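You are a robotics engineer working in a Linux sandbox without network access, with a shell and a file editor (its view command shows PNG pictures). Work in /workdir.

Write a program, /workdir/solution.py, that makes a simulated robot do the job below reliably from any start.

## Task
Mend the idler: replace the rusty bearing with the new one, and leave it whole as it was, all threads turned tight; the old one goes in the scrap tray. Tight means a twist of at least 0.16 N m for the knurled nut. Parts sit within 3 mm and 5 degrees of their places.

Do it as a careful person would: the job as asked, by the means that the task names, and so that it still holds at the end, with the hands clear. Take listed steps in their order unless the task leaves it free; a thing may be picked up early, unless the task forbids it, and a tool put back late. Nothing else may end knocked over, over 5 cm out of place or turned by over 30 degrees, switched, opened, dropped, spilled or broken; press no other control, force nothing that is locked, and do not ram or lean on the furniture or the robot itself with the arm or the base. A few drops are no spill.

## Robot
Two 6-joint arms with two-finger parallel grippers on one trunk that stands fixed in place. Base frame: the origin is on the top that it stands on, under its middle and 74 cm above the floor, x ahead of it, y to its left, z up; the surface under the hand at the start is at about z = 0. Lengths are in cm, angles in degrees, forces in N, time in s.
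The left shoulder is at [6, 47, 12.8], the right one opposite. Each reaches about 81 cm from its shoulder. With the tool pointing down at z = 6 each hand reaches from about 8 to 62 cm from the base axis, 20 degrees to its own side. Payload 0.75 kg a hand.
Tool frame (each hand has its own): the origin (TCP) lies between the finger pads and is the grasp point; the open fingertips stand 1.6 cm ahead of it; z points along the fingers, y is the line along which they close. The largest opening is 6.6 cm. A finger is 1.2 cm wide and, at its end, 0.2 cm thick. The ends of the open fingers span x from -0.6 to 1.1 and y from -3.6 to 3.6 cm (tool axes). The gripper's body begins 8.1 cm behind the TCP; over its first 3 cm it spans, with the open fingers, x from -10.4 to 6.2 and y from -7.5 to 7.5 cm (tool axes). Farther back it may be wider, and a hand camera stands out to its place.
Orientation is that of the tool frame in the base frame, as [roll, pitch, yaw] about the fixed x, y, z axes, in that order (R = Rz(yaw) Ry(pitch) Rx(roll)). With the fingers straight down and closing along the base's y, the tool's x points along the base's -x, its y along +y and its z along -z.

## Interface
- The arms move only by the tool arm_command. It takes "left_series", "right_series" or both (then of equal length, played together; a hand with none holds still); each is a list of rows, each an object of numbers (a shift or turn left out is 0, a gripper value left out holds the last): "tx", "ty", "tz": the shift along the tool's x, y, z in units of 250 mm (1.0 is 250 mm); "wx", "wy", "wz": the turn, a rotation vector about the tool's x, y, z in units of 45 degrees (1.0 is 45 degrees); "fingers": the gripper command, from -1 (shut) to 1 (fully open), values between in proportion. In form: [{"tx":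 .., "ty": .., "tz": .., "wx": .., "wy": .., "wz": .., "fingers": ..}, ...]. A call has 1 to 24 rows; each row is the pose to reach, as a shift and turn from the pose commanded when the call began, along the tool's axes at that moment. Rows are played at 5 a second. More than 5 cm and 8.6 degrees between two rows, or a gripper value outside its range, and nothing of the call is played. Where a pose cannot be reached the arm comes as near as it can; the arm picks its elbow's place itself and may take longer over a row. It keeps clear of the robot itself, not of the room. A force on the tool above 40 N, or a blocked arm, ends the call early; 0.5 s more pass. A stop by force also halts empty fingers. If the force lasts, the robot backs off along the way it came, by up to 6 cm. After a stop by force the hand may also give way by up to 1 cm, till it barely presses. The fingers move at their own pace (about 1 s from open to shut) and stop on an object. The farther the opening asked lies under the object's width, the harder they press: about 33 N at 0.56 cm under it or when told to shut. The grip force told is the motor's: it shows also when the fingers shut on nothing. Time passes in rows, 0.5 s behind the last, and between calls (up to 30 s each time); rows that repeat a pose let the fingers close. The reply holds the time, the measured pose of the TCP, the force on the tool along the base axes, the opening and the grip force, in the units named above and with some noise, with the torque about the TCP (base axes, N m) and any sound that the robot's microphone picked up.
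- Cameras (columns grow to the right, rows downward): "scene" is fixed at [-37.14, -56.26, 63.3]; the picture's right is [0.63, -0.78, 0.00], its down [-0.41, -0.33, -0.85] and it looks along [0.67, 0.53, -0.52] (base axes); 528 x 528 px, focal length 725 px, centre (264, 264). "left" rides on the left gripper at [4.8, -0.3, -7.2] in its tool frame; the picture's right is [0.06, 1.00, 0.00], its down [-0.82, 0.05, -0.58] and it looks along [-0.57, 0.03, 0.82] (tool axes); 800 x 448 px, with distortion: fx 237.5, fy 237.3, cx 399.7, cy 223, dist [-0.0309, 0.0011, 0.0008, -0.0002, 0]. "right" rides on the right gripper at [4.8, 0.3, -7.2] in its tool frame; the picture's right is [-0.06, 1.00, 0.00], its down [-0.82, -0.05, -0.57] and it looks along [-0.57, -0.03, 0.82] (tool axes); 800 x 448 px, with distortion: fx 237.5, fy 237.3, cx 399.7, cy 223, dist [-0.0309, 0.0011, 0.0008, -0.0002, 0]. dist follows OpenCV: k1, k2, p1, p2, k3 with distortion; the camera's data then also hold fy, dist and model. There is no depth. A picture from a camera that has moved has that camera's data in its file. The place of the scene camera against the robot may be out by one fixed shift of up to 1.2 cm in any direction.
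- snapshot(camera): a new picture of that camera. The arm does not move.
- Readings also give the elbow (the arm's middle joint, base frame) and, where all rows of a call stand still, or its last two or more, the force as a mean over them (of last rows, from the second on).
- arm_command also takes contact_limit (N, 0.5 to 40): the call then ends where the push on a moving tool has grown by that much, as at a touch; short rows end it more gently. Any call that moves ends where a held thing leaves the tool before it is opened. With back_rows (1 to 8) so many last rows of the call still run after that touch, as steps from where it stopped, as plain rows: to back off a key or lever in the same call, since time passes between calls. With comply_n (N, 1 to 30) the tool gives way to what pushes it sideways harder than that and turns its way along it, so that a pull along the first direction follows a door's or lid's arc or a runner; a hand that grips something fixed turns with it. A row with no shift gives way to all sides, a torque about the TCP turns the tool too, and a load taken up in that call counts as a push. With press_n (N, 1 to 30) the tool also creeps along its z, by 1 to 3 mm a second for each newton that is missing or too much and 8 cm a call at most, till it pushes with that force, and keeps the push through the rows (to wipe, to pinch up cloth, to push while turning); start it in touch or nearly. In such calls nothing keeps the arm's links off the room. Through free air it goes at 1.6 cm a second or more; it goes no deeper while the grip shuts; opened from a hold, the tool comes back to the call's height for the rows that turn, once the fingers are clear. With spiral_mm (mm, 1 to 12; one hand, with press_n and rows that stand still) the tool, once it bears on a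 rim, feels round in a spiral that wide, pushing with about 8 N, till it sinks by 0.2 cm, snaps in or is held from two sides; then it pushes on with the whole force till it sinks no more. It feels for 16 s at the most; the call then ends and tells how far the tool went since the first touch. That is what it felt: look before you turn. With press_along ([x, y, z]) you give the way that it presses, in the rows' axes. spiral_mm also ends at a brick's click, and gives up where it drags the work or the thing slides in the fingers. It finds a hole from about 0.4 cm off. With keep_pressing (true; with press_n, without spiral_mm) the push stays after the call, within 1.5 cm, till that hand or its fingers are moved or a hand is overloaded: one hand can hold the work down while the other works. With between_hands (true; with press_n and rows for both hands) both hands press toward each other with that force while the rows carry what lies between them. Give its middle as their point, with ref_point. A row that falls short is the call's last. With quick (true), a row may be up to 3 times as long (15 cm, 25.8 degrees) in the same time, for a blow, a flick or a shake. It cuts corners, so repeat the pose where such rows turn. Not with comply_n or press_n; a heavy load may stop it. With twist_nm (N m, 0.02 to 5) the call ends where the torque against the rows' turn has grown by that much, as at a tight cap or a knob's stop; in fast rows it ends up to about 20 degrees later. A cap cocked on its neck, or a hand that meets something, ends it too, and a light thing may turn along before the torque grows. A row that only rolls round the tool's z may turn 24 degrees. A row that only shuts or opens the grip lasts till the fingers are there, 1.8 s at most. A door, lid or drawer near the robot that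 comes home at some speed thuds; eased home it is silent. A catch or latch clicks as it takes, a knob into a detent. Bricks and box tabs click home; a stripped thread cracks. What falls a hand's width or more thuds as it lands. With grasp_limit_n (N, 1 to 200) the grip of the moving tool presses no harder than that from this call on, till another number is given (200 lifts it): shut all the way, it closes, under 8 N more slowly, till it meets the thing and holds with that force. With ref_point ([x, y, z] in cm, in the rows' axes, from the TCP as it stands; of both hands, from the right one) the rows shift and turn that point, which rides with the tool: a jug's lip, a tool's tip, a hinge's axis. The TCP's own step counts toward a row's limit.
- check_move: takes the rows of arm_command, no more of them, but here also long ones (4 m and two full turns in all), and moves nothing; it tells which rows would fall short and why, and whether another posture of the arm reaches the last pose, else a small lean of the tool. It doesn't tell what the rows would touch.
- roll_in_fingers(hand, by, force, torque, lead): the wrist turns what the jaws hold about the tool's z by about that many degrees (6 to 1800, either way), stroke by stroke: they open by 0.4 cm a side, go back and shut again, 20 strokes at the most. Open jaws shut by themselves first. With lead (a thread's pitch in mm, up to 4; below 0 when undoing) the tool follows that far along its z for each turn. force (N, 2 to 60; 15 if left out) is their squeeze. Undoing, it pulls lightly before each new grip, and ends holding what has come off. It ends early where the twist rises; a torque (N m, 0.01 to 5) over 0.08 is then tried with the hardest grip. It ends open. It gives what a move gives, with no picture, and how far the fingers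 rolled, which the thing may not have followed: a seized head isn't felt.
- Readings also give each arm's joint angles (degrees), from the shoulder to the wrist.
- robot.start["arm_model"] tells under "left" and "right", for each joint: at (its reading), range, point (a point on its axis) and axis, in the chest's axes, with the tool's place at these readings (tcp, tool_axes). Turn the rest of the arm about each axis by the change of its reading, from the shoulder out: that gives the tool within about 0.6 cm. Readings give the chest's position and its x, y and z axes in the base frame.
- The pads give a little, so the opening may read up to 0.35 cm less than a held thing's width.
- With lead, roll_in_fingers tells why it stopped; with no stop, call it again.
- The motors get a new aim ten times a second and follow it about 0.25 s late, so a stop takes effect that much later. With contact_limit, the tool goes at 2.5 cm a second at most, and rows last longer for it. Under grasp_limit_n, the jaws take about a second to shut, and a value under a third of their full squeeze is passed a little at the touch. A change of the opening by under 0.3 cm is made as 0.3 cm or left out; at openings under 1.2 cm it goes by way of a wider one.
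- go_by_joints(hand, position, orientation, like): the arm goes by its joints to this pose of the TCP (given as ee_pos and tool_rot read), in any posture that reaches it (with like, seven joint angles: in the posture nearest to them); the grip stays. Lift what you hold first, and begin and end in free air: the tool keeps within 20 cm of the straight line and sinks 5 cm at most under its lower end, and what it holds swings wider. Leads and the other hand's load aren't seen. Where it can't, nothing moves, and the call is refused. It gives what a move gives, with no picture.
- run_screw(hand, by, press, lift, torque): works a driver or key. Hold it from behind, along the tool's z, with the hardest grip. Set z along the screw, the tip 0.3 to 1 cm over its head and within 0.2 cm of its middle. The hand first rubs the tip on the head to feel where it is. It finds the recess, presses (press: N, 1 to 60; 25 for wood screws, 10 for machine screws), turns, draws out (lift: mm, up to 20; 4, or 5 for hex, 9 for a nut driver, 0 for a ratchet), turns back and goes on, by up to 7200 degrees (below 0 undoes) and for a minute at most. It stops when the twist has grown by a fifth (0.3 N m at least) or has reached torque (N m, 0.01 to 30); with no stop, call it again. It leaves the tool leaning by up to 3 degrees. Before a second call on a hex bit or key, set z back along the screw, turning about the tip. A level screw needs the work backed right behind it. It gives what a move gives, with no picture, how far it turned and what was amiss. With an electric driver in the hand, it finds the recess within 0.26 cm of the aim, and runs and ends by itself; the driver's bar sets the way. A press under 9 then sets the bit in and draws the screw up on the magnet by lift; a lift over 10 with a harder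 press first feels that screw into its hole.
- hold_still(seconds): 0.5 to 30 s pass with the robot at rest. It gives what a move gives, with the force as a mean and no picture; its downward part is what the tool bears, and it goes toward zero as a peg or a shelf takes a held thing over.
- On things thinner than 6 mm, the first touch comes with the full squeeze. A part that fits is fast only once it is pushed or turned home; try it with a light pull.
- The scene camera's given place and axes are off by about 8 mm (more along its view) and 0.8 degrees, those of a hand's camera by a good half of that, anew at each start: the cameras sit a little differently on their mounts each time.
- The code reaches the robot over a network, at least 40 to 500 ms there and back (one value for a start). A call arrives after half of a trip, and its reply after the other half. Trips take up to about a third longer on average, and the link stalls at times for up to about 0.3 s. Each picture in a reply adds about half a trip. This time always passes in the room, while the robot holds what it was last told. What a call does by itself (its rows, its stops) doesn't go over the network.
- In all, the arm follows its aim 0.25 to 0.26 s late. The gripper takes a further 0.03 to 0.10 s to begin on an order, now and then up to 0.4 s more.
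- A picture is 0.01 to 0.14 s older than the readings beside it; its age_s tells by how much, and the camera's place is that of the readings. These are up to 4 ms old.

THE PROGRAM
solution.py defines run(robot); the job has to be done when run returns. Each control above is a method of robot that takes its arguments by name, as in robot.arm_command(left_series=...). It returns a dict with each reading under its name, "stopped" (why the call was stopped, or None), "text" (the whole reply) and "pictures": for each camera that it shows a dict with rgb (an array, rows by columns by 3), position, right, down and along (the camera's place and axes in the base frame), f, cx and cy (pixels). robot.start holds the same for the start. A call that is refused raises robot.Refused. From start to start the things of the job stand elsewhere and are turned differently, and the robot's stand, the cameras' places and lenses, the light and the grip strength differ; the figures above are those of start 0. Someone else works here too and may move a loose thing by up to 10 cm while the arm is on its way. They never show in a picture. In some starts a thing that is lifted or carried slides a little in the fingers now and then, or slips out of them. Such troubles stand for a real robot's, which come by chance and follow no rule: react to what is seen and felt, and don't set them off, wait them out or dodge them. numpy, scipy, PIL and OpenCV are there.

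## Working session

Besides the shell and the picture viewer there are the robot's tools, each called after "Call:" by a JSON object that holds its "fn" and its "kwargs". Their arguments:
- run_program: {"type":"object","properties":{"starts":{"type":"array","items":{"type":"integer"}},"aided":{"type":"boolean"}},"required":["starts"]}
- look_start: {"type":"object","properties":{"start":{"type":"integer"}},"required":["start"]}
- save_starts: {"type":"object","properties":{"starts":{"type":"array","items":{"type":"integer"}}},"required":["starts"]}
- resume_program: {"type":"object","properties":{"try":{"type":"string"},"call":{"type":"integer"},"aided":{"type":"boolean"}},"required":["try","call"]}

Start 0 reads:
t: 0.0
left_ee_pos: [39.62, 46.95, 25.62]
left_tool_rot: [179.9, -0.6, -179.9]
left_force: [-0.5, 1.1, -0.4]
left_wrist_torque: [-0.08, 0.0, 0.01]
left_opening: 6.61
left_grasp_force: 0.1
left_joint angles: [0.1, -3.9, 0.0, 89.2, -0.1, 95.3, 0.2]
left_elbow: [9.91, 47.01, 43.12]
right_ee_pos: [32.5, -36.37, 26.12]
right_tool_rot: [-179.7, -0.5, -179.9]
right_force: [-0.1, 0.6, -0.3]
right_wrist_torque: [0.02, -0.03, 0.03]
right_opening: 6.61
right_grasp_force: 0.0
right_joint angles: [21.9, -13.3, 0.0, 98.2, -0.1, 95.8, 21.8]
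right_elbow: [4.99, -47.4, 43.41]
chest position: [-0.01, 0.01, 12.82]
chest axes: [[1.0, 0.0, 0.0], [0.0, 1.0, 0.0], [0.0, 0.0, 1.0]]
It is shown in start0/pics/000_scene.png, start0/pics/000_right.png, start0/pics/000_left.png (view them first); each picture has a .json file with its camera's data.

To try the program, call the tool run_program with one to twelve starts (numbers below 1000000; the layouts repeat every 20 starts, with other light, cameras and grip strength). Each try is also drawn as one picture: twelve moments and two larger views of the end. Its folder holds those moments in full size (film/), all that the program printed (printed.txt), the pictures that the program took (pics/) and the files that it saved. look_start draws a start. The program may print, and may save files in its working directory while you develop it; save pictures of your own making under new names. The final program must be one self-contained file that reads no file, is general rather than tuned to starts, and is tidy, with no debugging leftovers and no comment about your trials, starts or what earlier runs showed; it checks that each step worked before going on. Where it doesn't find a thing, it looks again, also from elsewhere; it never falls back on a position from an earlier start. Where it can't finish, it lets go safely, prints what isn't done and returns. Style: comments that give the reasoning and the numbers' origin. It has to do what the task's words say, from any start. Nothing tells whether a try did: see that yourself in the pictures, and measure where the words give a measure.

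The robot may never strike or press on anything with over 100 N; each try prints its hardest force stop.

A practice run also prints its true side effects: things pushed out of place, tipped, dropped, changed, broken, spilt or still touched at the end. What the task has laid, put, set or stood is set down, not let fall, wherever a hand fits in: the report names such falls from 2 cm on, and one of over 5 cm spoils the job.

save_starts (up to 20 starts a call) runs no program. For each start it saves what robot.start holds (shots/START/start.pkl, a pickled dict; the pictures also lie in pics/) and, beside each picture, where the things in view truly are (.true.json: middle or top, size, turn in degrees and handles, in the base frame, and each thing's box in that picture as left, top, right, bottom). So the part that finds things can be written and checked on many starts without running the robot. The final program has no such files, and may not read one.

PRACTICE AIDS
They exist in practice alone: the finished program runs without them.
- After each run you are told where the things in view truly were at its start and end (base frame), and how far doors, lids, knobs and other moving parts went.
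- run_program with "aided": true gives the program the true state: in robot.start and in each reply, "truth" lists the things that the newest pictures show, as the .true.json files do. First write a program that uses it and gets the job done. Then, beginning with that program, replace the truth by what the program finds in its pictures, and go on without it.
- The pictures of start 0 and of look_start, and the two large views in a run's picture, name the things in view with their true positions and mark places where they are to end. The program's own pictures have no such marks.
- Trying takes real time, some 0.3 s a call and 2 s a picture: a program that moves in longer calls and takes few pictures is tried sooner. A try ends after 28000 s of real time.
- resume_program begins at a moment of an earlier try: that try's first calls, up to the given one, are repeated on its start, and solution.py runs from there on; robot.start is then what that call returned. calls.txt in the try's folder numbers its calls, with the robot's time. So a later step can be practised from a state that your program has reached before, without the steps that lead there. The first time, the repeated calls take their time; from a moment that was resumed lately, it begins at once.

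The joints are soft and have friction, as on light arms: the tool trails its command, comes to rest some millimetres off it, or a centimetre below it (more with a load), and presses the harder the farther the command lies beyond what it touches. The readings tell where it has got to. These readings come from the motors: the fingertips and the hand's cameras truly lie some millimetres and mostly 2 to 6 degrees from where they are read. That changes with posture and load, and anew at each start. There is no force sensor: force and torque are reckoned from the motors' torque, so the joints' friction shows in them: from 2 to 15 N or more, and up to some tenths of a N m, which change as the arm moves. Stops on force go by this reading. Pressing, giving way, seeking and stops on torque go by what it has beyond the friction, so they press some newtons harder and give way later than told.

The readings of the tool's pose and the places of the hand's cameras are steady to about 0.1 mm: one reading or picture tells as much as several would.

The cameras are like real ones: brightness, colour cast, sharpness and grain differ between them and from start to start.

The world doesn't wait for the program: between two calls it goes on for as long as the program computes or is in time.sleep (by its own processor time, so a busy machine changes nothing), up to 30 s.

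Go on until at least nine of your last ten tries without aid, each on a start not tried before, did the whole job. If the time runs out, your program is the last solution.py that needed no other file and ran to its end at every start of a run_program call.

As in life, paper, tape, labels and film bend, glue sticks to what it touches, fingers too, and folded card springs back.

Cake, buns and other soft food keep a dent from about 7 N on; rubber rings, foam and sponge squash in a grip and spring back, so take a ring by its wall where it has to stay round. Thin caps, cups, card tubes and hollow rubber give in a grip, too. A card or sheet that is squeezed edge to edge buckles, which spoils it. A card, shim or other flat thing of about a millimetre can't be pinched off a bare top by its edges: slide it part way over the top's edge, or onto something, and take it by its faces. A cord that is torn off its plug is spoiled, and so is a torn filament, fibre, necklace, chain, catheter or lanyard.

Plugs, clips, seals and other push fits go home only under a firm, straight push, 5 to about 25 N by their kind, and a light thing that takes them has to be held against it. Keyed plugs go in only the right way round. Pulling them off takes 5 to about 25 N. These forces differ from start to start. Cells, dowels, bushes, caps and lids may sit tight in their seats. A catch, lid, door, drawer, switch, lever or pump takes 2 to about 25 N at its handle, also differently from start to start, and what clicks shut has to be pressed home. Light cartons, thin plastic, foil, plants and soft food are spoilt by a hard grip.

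```bash
cd /workdir; ls -laR . | head -50; for f in start0/pics/*.json; do echo $f; cat $f; echo; done; nproc; free -g; python3 -c "import numpy, scipy, cv2, PIL, sys; print(sys.version, numpy.__version__, scipy.__version__, cv2.__version__)"
```

```text
.:
total 16
drwxr-xr-x  4 agent agent 4096 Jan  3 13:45 .
drwxr-xr-x 22 root  root  4096 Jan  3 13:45 ..
drwxr-xr-x  2 agent agent 4096 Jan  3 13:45 pics
drwxr-xr-x  3 agent agent 4096 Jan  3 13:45 start0

./pics:
total 8
drwxr-xr-x 2 agent agent 4096 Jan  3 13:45 .
drwxr-xr-x 4 agent agent 4096 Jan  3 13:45 ..

./start0:
total 12
drwxr-xr-x 3 agent agent 4096 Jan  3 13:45 .
drwxr-xr-x 4 agent agent 4096 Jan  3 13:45 ..
drwxr-xr-x 2 agent agent 4096 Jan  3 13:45 pics

./start0/pics:
total 1244
drwxr-xr-x 2 agent agent   4096 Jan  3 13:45 .
drwxr-xr-x 3 agent agent   4096 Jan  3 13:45 ..
-rw-r--r-- 1 agent agent    270 Jan  1  1970 000_left.json
-rw-r--r-- 1 agent agent 426530 Jan  1  1970 000_left.png
-rw-r--r-- 1 agent agent    274 Jan  1  1970 000_right.json
-rw-r--r-- 1 agent agent 462600 Jan  1  1970 000_right.png
-rw-r--r-- 1 agent agent    194 Jan  1  1970 000_scene.json
-rw-r--r-- 1 agent agent 358145 Jan  1  1970 000_scene.png
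start0/pics/000_left.json
{"position": [34.8, 46.57, 32.81], "right": [-0.06, 0.9982, 0.002], "down": [0.8224, 0.0483, 0.5668], "along": [0.5657, 0.0356, -0.8239], "f": 237.5, "cx": 399.7, "cy": 223.0, "fy": 237.3, "dist": [-0.0309, 0.0011, 0.0008, -0.0002, 0], "model": "radial", "age_s": 0.104}
start0/pics/000_right.json
{"position": [27.86, -36.1, 33.4], "right": [0.0593, 0.9983, -0.0061], "down": [0.8218, -0.0453, 0.5681], "along": [0.5668, -0.0386, -0.823], "f": 237.5, "cx": 399.7, "cy": 223.0, "fy": 237.3, "dist": [-0.0309, 0.0011, 0.0008, -0.0002, 0], "model": "radial", "age_s": 0.081}
start0/pics/000_scene.json
{"position": [-37.14, -56.26, 63.3], "right": [0.6258, -0.78, 0.0], "down": [-0.4062, -0.3259, -0.8537], "along": [0.6658, 0.5343, -0.5208], "f": 725.3, "cx": 264.0, "cy": 264.0, "age_s": 0.089}
2
               total        used        free      shared  buff/cache   available
Mem:               3           0           3           0           0           3
Swap:              0           0           0
3.13.15 (main, Aug  5 2026, 12:25:43) [GCC 15.3.0] 2.3.5 1.16.1 4.12.0
```

View /workdir/start0/pics/000_scene.png

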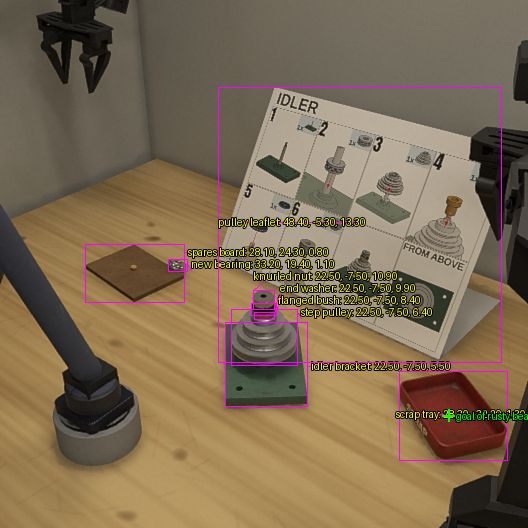

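View /workdir/start0/pics/000_right.png

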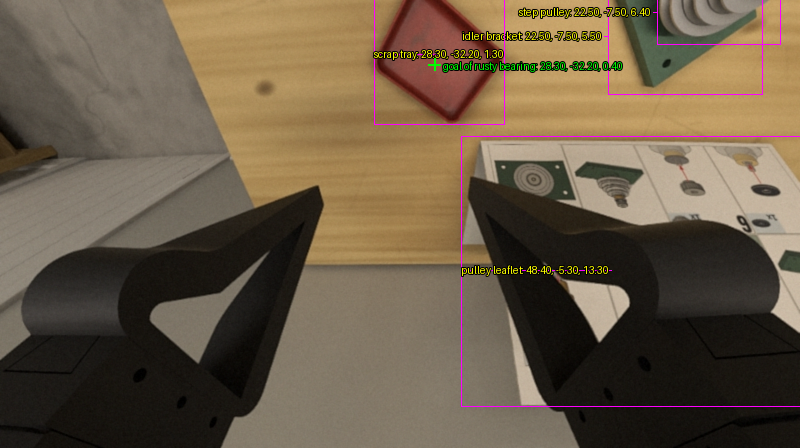

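View /workdir/start0/pics/000_left.png

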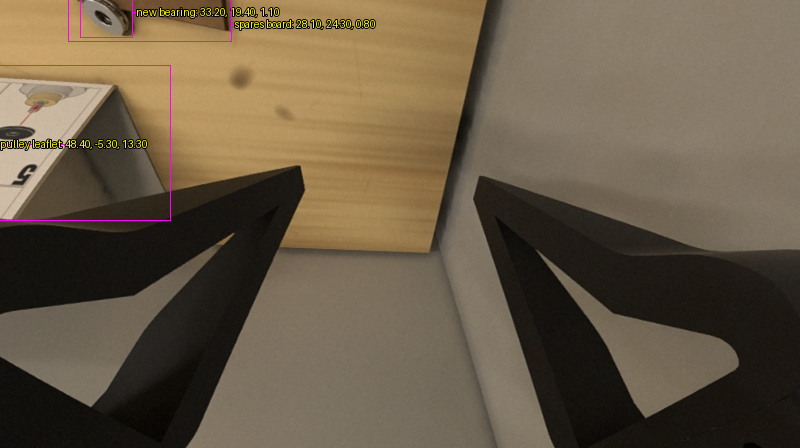

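Call:
{"fn": "save_starts", "kwargs": {"starts": [0,1,2,3,4,5,6,7,8,9,10,11,12,13,14,15,16,17,18,19]}}

```text
shots/0: start.pkl, pics/000_scene.true.json, pics/000_right.true.json, pics/000_left.true.json
shots/1: start.pkl, pics/000_scene.true.json, pics/000_right.true.json, pics/000_left.true.json
shots/2: start.pkl, pics/000_scene.true.json, pics/000_right.true.json, pics/000_left.true.json
shots/3: start.pkl, pics/000_scene.true.json, pics/000_right.true.json, pics/000_left.true.json
shots/4: start.pkl, pics/000_scene.true.json, pics/000_right.true.json, pics/000_left.true.json
shots/5: start.pkl, pics/000_scene.true.json, pics/000_right.true.json, pics/000_left.true.json
shots/6: start.pkl, pics/000_scene.true.json, pics/000_right.true.json, pics/000_left.true.json
shots/7: start.pkl, pics/000_scene.true.json, pics/000_right.true.json, pics/000_left.true.json
shots/8: start.pkl, pics/000_scene.true.json, pics/000_right.true.json, pics/000_left.true.json
shots/9: start.pkl, pics/000_scene.true.json, pics/000_right.true.json, pics/000_left.true.json
shots/10: start.pkl, pics/000_scene.true.json, pics/000_right.true.json, pics/000_left.true.json
shots/11: start.pkl, pics/000_scene.true.json, pics/000_right.true.json, pics/000_left.true.json
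shots/12: start.pkl, pics/000_scene.true.json, pics/000_right.true.json, pics/000_left.true.json
shots/13: start.pkl, pics/000_scene.true.json, pics/000_right.true.json, pics/000_left.true.json
shots/14: start.pkl, pics/000_scene.true.json, pics/000_right.true.json, pics/000_left.true.json
shots/15: start.pkl, pics/000_scene.true.json, pics/000_right.true.json, pics/000_left.true.json
shots/16: start.pkl, pics/000_scene.true.json, pics/000_right.true.json, pics/000_left.true.json
shots/17: start.pkl, pics/000_scene.true.json, pics/000_right.true.json, pics/000_left.true.json
shots/18: start.pkl, pics/000_scene.true.json, pics/000_right.true.json, pics/000_left.true.json
shots/19: start.pkl, pics/000_scene.true.json, pics/000_right.true.json, pics/000_left.true.json
```

```bash
cd /workdir; ls -R shots/0; cat shots/0/pics/000_scene.true.json; python3 -c "
import pickle,pprint
d=pickle.load(open('shots/0/start.pkl','rb'))
for k,v in d.items():
    if k=='pictures':
        for c,p in v.items(): print(c,{a:(b if a!='rgb' else b.shape) for a,b in p.items()})
    else: print(k,':',v)
"
```

```text
shots/0:
pics
start.pkl

shots/0/pics:
000_left.json
000_left.png
000_left.true.json
000_right.json
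000_right.png
000_right.true.json
000_scene.json
000_scene.png
000_scene.true.json
{"time_s": 0.0, "things": [{"name": "idler bracket", "centre": [22.5, -7.5, 5.5], "size": [16.0, 10.4, 10.9], "yaw": -139.0, "tilt": 0, "foot_top_z": [0.0, 10.9], "box": [225, 322, 307, 406]}, {"name": "new bearing", "centre": [33.2, 19.4, 1.1], "size": [3.0, 2.9, 1.1], "yaw": -25.0, "tilt": 28, "foot_top_z": [-0.2, 2.5], "box": [168, 259, 187, 271]}, {"name": "step pulley", "centre": [22.5, -7.5, 6.4], "size": [8.8, 8.4, 5.0], "yaw": -139.0, "tilt": 0, "foot_top_z": [3.9, 8.9], "box": [231, 309, 297, 365]}, {"name": "flanged bush", "centre": [22.5, -7.5, 8.4], "size": [2.6, 2.5, 2.6], "yaw": -139.0, "tilt": 0, "foot_top_z": [7.1, 9.7], "box": [254, 312, 274, 319]}, {"name": "end washer", "centre": [22.5, -7.5, 9.9], "size": [3.2, 3.0, 0.3], "yaw": -139.0, "tilt": 0, "foot_top_z": [9.8, 10.1], "box": [251, 303, 276, 315]}, {"name": "knurled nut", "centre": [22.5, -7.5, 10.9], "size": [2.7, 2.6, 1.5], "yaw": -139.0, "tilt": 0, "foot_top_z": [10.1, 11.6], "box": [253, 290, 274, 309]}, {"name": "scrap", "top": [28.3, -32.2, 0.4], "size": [11.4, 8.4], "yaw": -126.0}, {"name": "scrap tray", "centre": [28.3, -32.2, 1.3], "size": [12.0, 9.0, 2.6], "yaw": -126.0, "tilt": 0, "foot_top_z": [0.0, 2.6], "box": [399, 371, 507, 460]}, {"name": "spares board", "centre": [28.1, 24.3, 0.8], "size": [14.0, 10.0, 1.5], "yaw": -98.0, "tilt": 0, "foot_top_z": [0.0, 1.5], "box": [85, 244, 184, 302]}, {"name": "pulley leaflet", "centre": [48.4, -5.3, 13.3], "size": [42.0, 19.3, 26.5], "yaw": -92.0, "tilt": 0, "foot_top_z": [0.0, 26.5], "box": [218, 87, 501, 362]}]}stopped : None
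text : t: 0.0
left_ee_pos: [39.62, 46.95, 25.62]
left_tool_rot: [179.9, -0.6, -179.9]
left_force: [-0.5, 1.1, -0.4]
left_wrist_torque: [-0.08, 0.0, 0.01]
left_opening: 6.61
left_grasp_force: 0.1
left_joint angles: [0.1, -3.9, 0.0, 89.2, -0.1, 95.3, 0.2]
left_elbow: [9.91, 47.01, 43.12]
right_ee_pos: [32.5, -36.37, 26.12]
right_tool_rot: [-179.7, -0.5, -179.9]
right_force: [-0.1, 0.6, -0.3]
right_wrist_torque: [0.02, -0.03, 0.03]
right_opening: 6.61
right_grasp_force: 0.0
right_joint angles: [21.9, -13.3, 0.0, 98.2, -0.1, 95.8, 21.8]
right_elbow: [4.99, -47.4, 43.41]
chest position: [-0.01, 0.01, 12.82]
chest axes: [[1.0, 0.0, 0.0], [0.0, 1.0, 0.0], [0.0, 0.0, 1.0]]
t : 0.0
left_ee_pos : [39.62, 46.95, 25.62]
left_tool_rot : [179.9, -0.6, -179.9]
left_force : [-0.5, 1.1, -0.4]
left_wrist_torque : [-0.08, 0.0, 0.01]
left_opening : 6.61
left_grasp_force : 0.1
left_joint angles : [0.1, -3.9, 0.0, 89.2, -0.1, 95.3, 0.2]
left_elbow : [9.91, 47.01, 43.12]
right_ee_pos : [32.5, -36.37, 26.12]
right_tool_rot : [-179.7, -0.5, -179.9]
right_force : [-0.1, 0.6, -0.3]
right_wrist_torque : [0.02, -0.03, 0.03]
right_opening : 6.61
right_grasp_force : 0.0
right_joint angles : [21.9, -13.3, 0.0, 98.2, -0.1, 95.8, 21.8]
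right_elbow : [4.99, -47.4, 43.41]
chest position : [-0.01, 0.01, 12.82]
chest axes : [[1.0, 0.0, 0.0], [0.0, 1.0, 0.0], [0.0, 0.0, 1.0]]
scene {'position': array([-37.14, -56.26,  63.3 ]), 'right': array([ 0.6258, -0.78  ,  0.    ]), 'down': array([-0.4062, -0.3259, -0.8537]), 'along': array([ 0.6658,  0.5343, -0.5208]), 'f': 725.3, 'cx': 264.0, 'cy': 264.0, 'age_s': 0.089, 'rgb': (528, 528, 3)}
right {'position': array([ 27.86, -36.1 ,  33.4 ]), 'right': array([ 0.0593,  0.9983, -0.0061]), 'down': array([ 0.8218, -0.0453,  0.5681]), 'along': array([ 0.5668, -0.0386, -0.823 ]), 'f': 237.5, 'cx': 399.7, 'cy': 223.0, 'fy': 237.3, 'dist': array([-0.0309,  0.0011,  0.0008, -0.0002,  0.    ]), 'model': 'radial', 'age_s': 0.081, 'rgb': (448, 800, 3)}
left {'position': array([34.8 , 46.57, 32.81]), 'right': array([-0.06  ,  0.9982,  0.002 ]), 'down': array([0.8224, 0.0483, 0.5668]), 'along': array([ 0.5657,  0.0356, -0.8239]), 'f': 237.5, 'cx': 399.7, 'cy': 223.0, 'fy': 237.3, 'dist': array([-0.0309,  0.0011,  0.0008, -0.0002,  0.    ]), 'model': 'radial', 'age_s': 0.104, 'rgb': (448, 800, 3)}
arm_model : {'left': {'at': [0.15, -3.86, 0.0, 89.15, -0.1, 95.34, 0.16], 'range': [[-175.0, 175.0], [-104.0, 70.0], [0.0, 0.0], [2.0, 178.0], [-175.0, 175.0], [-105.0, 126.0], [-175.0, 175.0]], 'point': [[6.0, 47.0, -4.8], [6.0, 47.0, 0.0], [6.0, 47.0, 0.0], [9.92, 46.99, 30.34], [29.86, 46.94, 31.98], [39.82, 46.91, 32.8], [39.71, 46.93, 22.32]], 'axis': [[0.0, 0.0, -1.0], [0.0026, 1.0, 0.0], [0.0, 0.0, 0.0], [0.0026, 1.0, 0.0], [-0.9966, 0.0026, -0.082], [0.0025, 1.0, 0.0018], [0.0111, -0.0018, 0.9999]], 'slides': [False, False, False, False, False, False, False], 'tcp': [39.61, 46.95, 12.82], 'tool_axes': [[-0.9999, -0.0012, 0.0103], [-0.0011, 1.0, 0.0018], [-0.0103, 0.0018, -0.9999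]]}, 'right': {'at': [21.89, -13.34, 0.0, 98.15, -0.06, 95.81, 21.76], 'range': [[-175.0, 175.0], [-104.0, 70.0], [0.0, 0.0], [2.0, 178.0], [-175.0, 175.0], [-105.0, 126.0], [-175.0, 175.0]], 'point': [[6.0, -47.0, -4.8], [6.0, -47.0, 0.0], [6.0, -47.0, 0.0], [4.95, -47.42, 30.57], [23.43, -40.0, 32.38], [32.68, -36.28, 33.28], [32.57, -36.33, 22.81]], 'axis': [[0.0, 0.0, 1.0], [-0.3728, 0.9279, 0.0], [0.0, 0.0, 0.0], [-0.3728, 0.9279, 0.0], [0.9241, 0.3713, 0.0904], [-0.3727, 0.9279, -0.001], [-0.0098, -0.005, -0.9999]], 'slides': [False, False, False, False, False, False, False], 'tcp': [32.49, -36.38, 13.31], 'tool_axes': [[-1.0, -0.0013, 0.009], [-0.0013, 1.0, -0.005], [-0.009, -0.005, -0.9999]]}}
```

```bash
cd /workdir; mkdir -p tmp; python3 -c "
import pickle,cv2,numpy as np
ims=[pickle.load(open(f'shots/{i}/start.pkl','rb'))['pictures']['scene']['rgb'] for i in range(20)]
for k in range(2):
    a=ims[k*10:k*10+10]+[ims[0]*0]*2
    m=np.vstack([np.hstack(a[r*4:r*4+4]) for r in range(3)])
    cv2.imwrite(f'tmp/scenes{k}.png',m[...,::-1])
cv2.imwrite('tmp/s0.png',cv2.resize(ims[0][70:420,200:510,::-1],None,fx=4,fy=4,interpolation=cv2.INTER_CUBIC))
"
```

```text
(no output)
```

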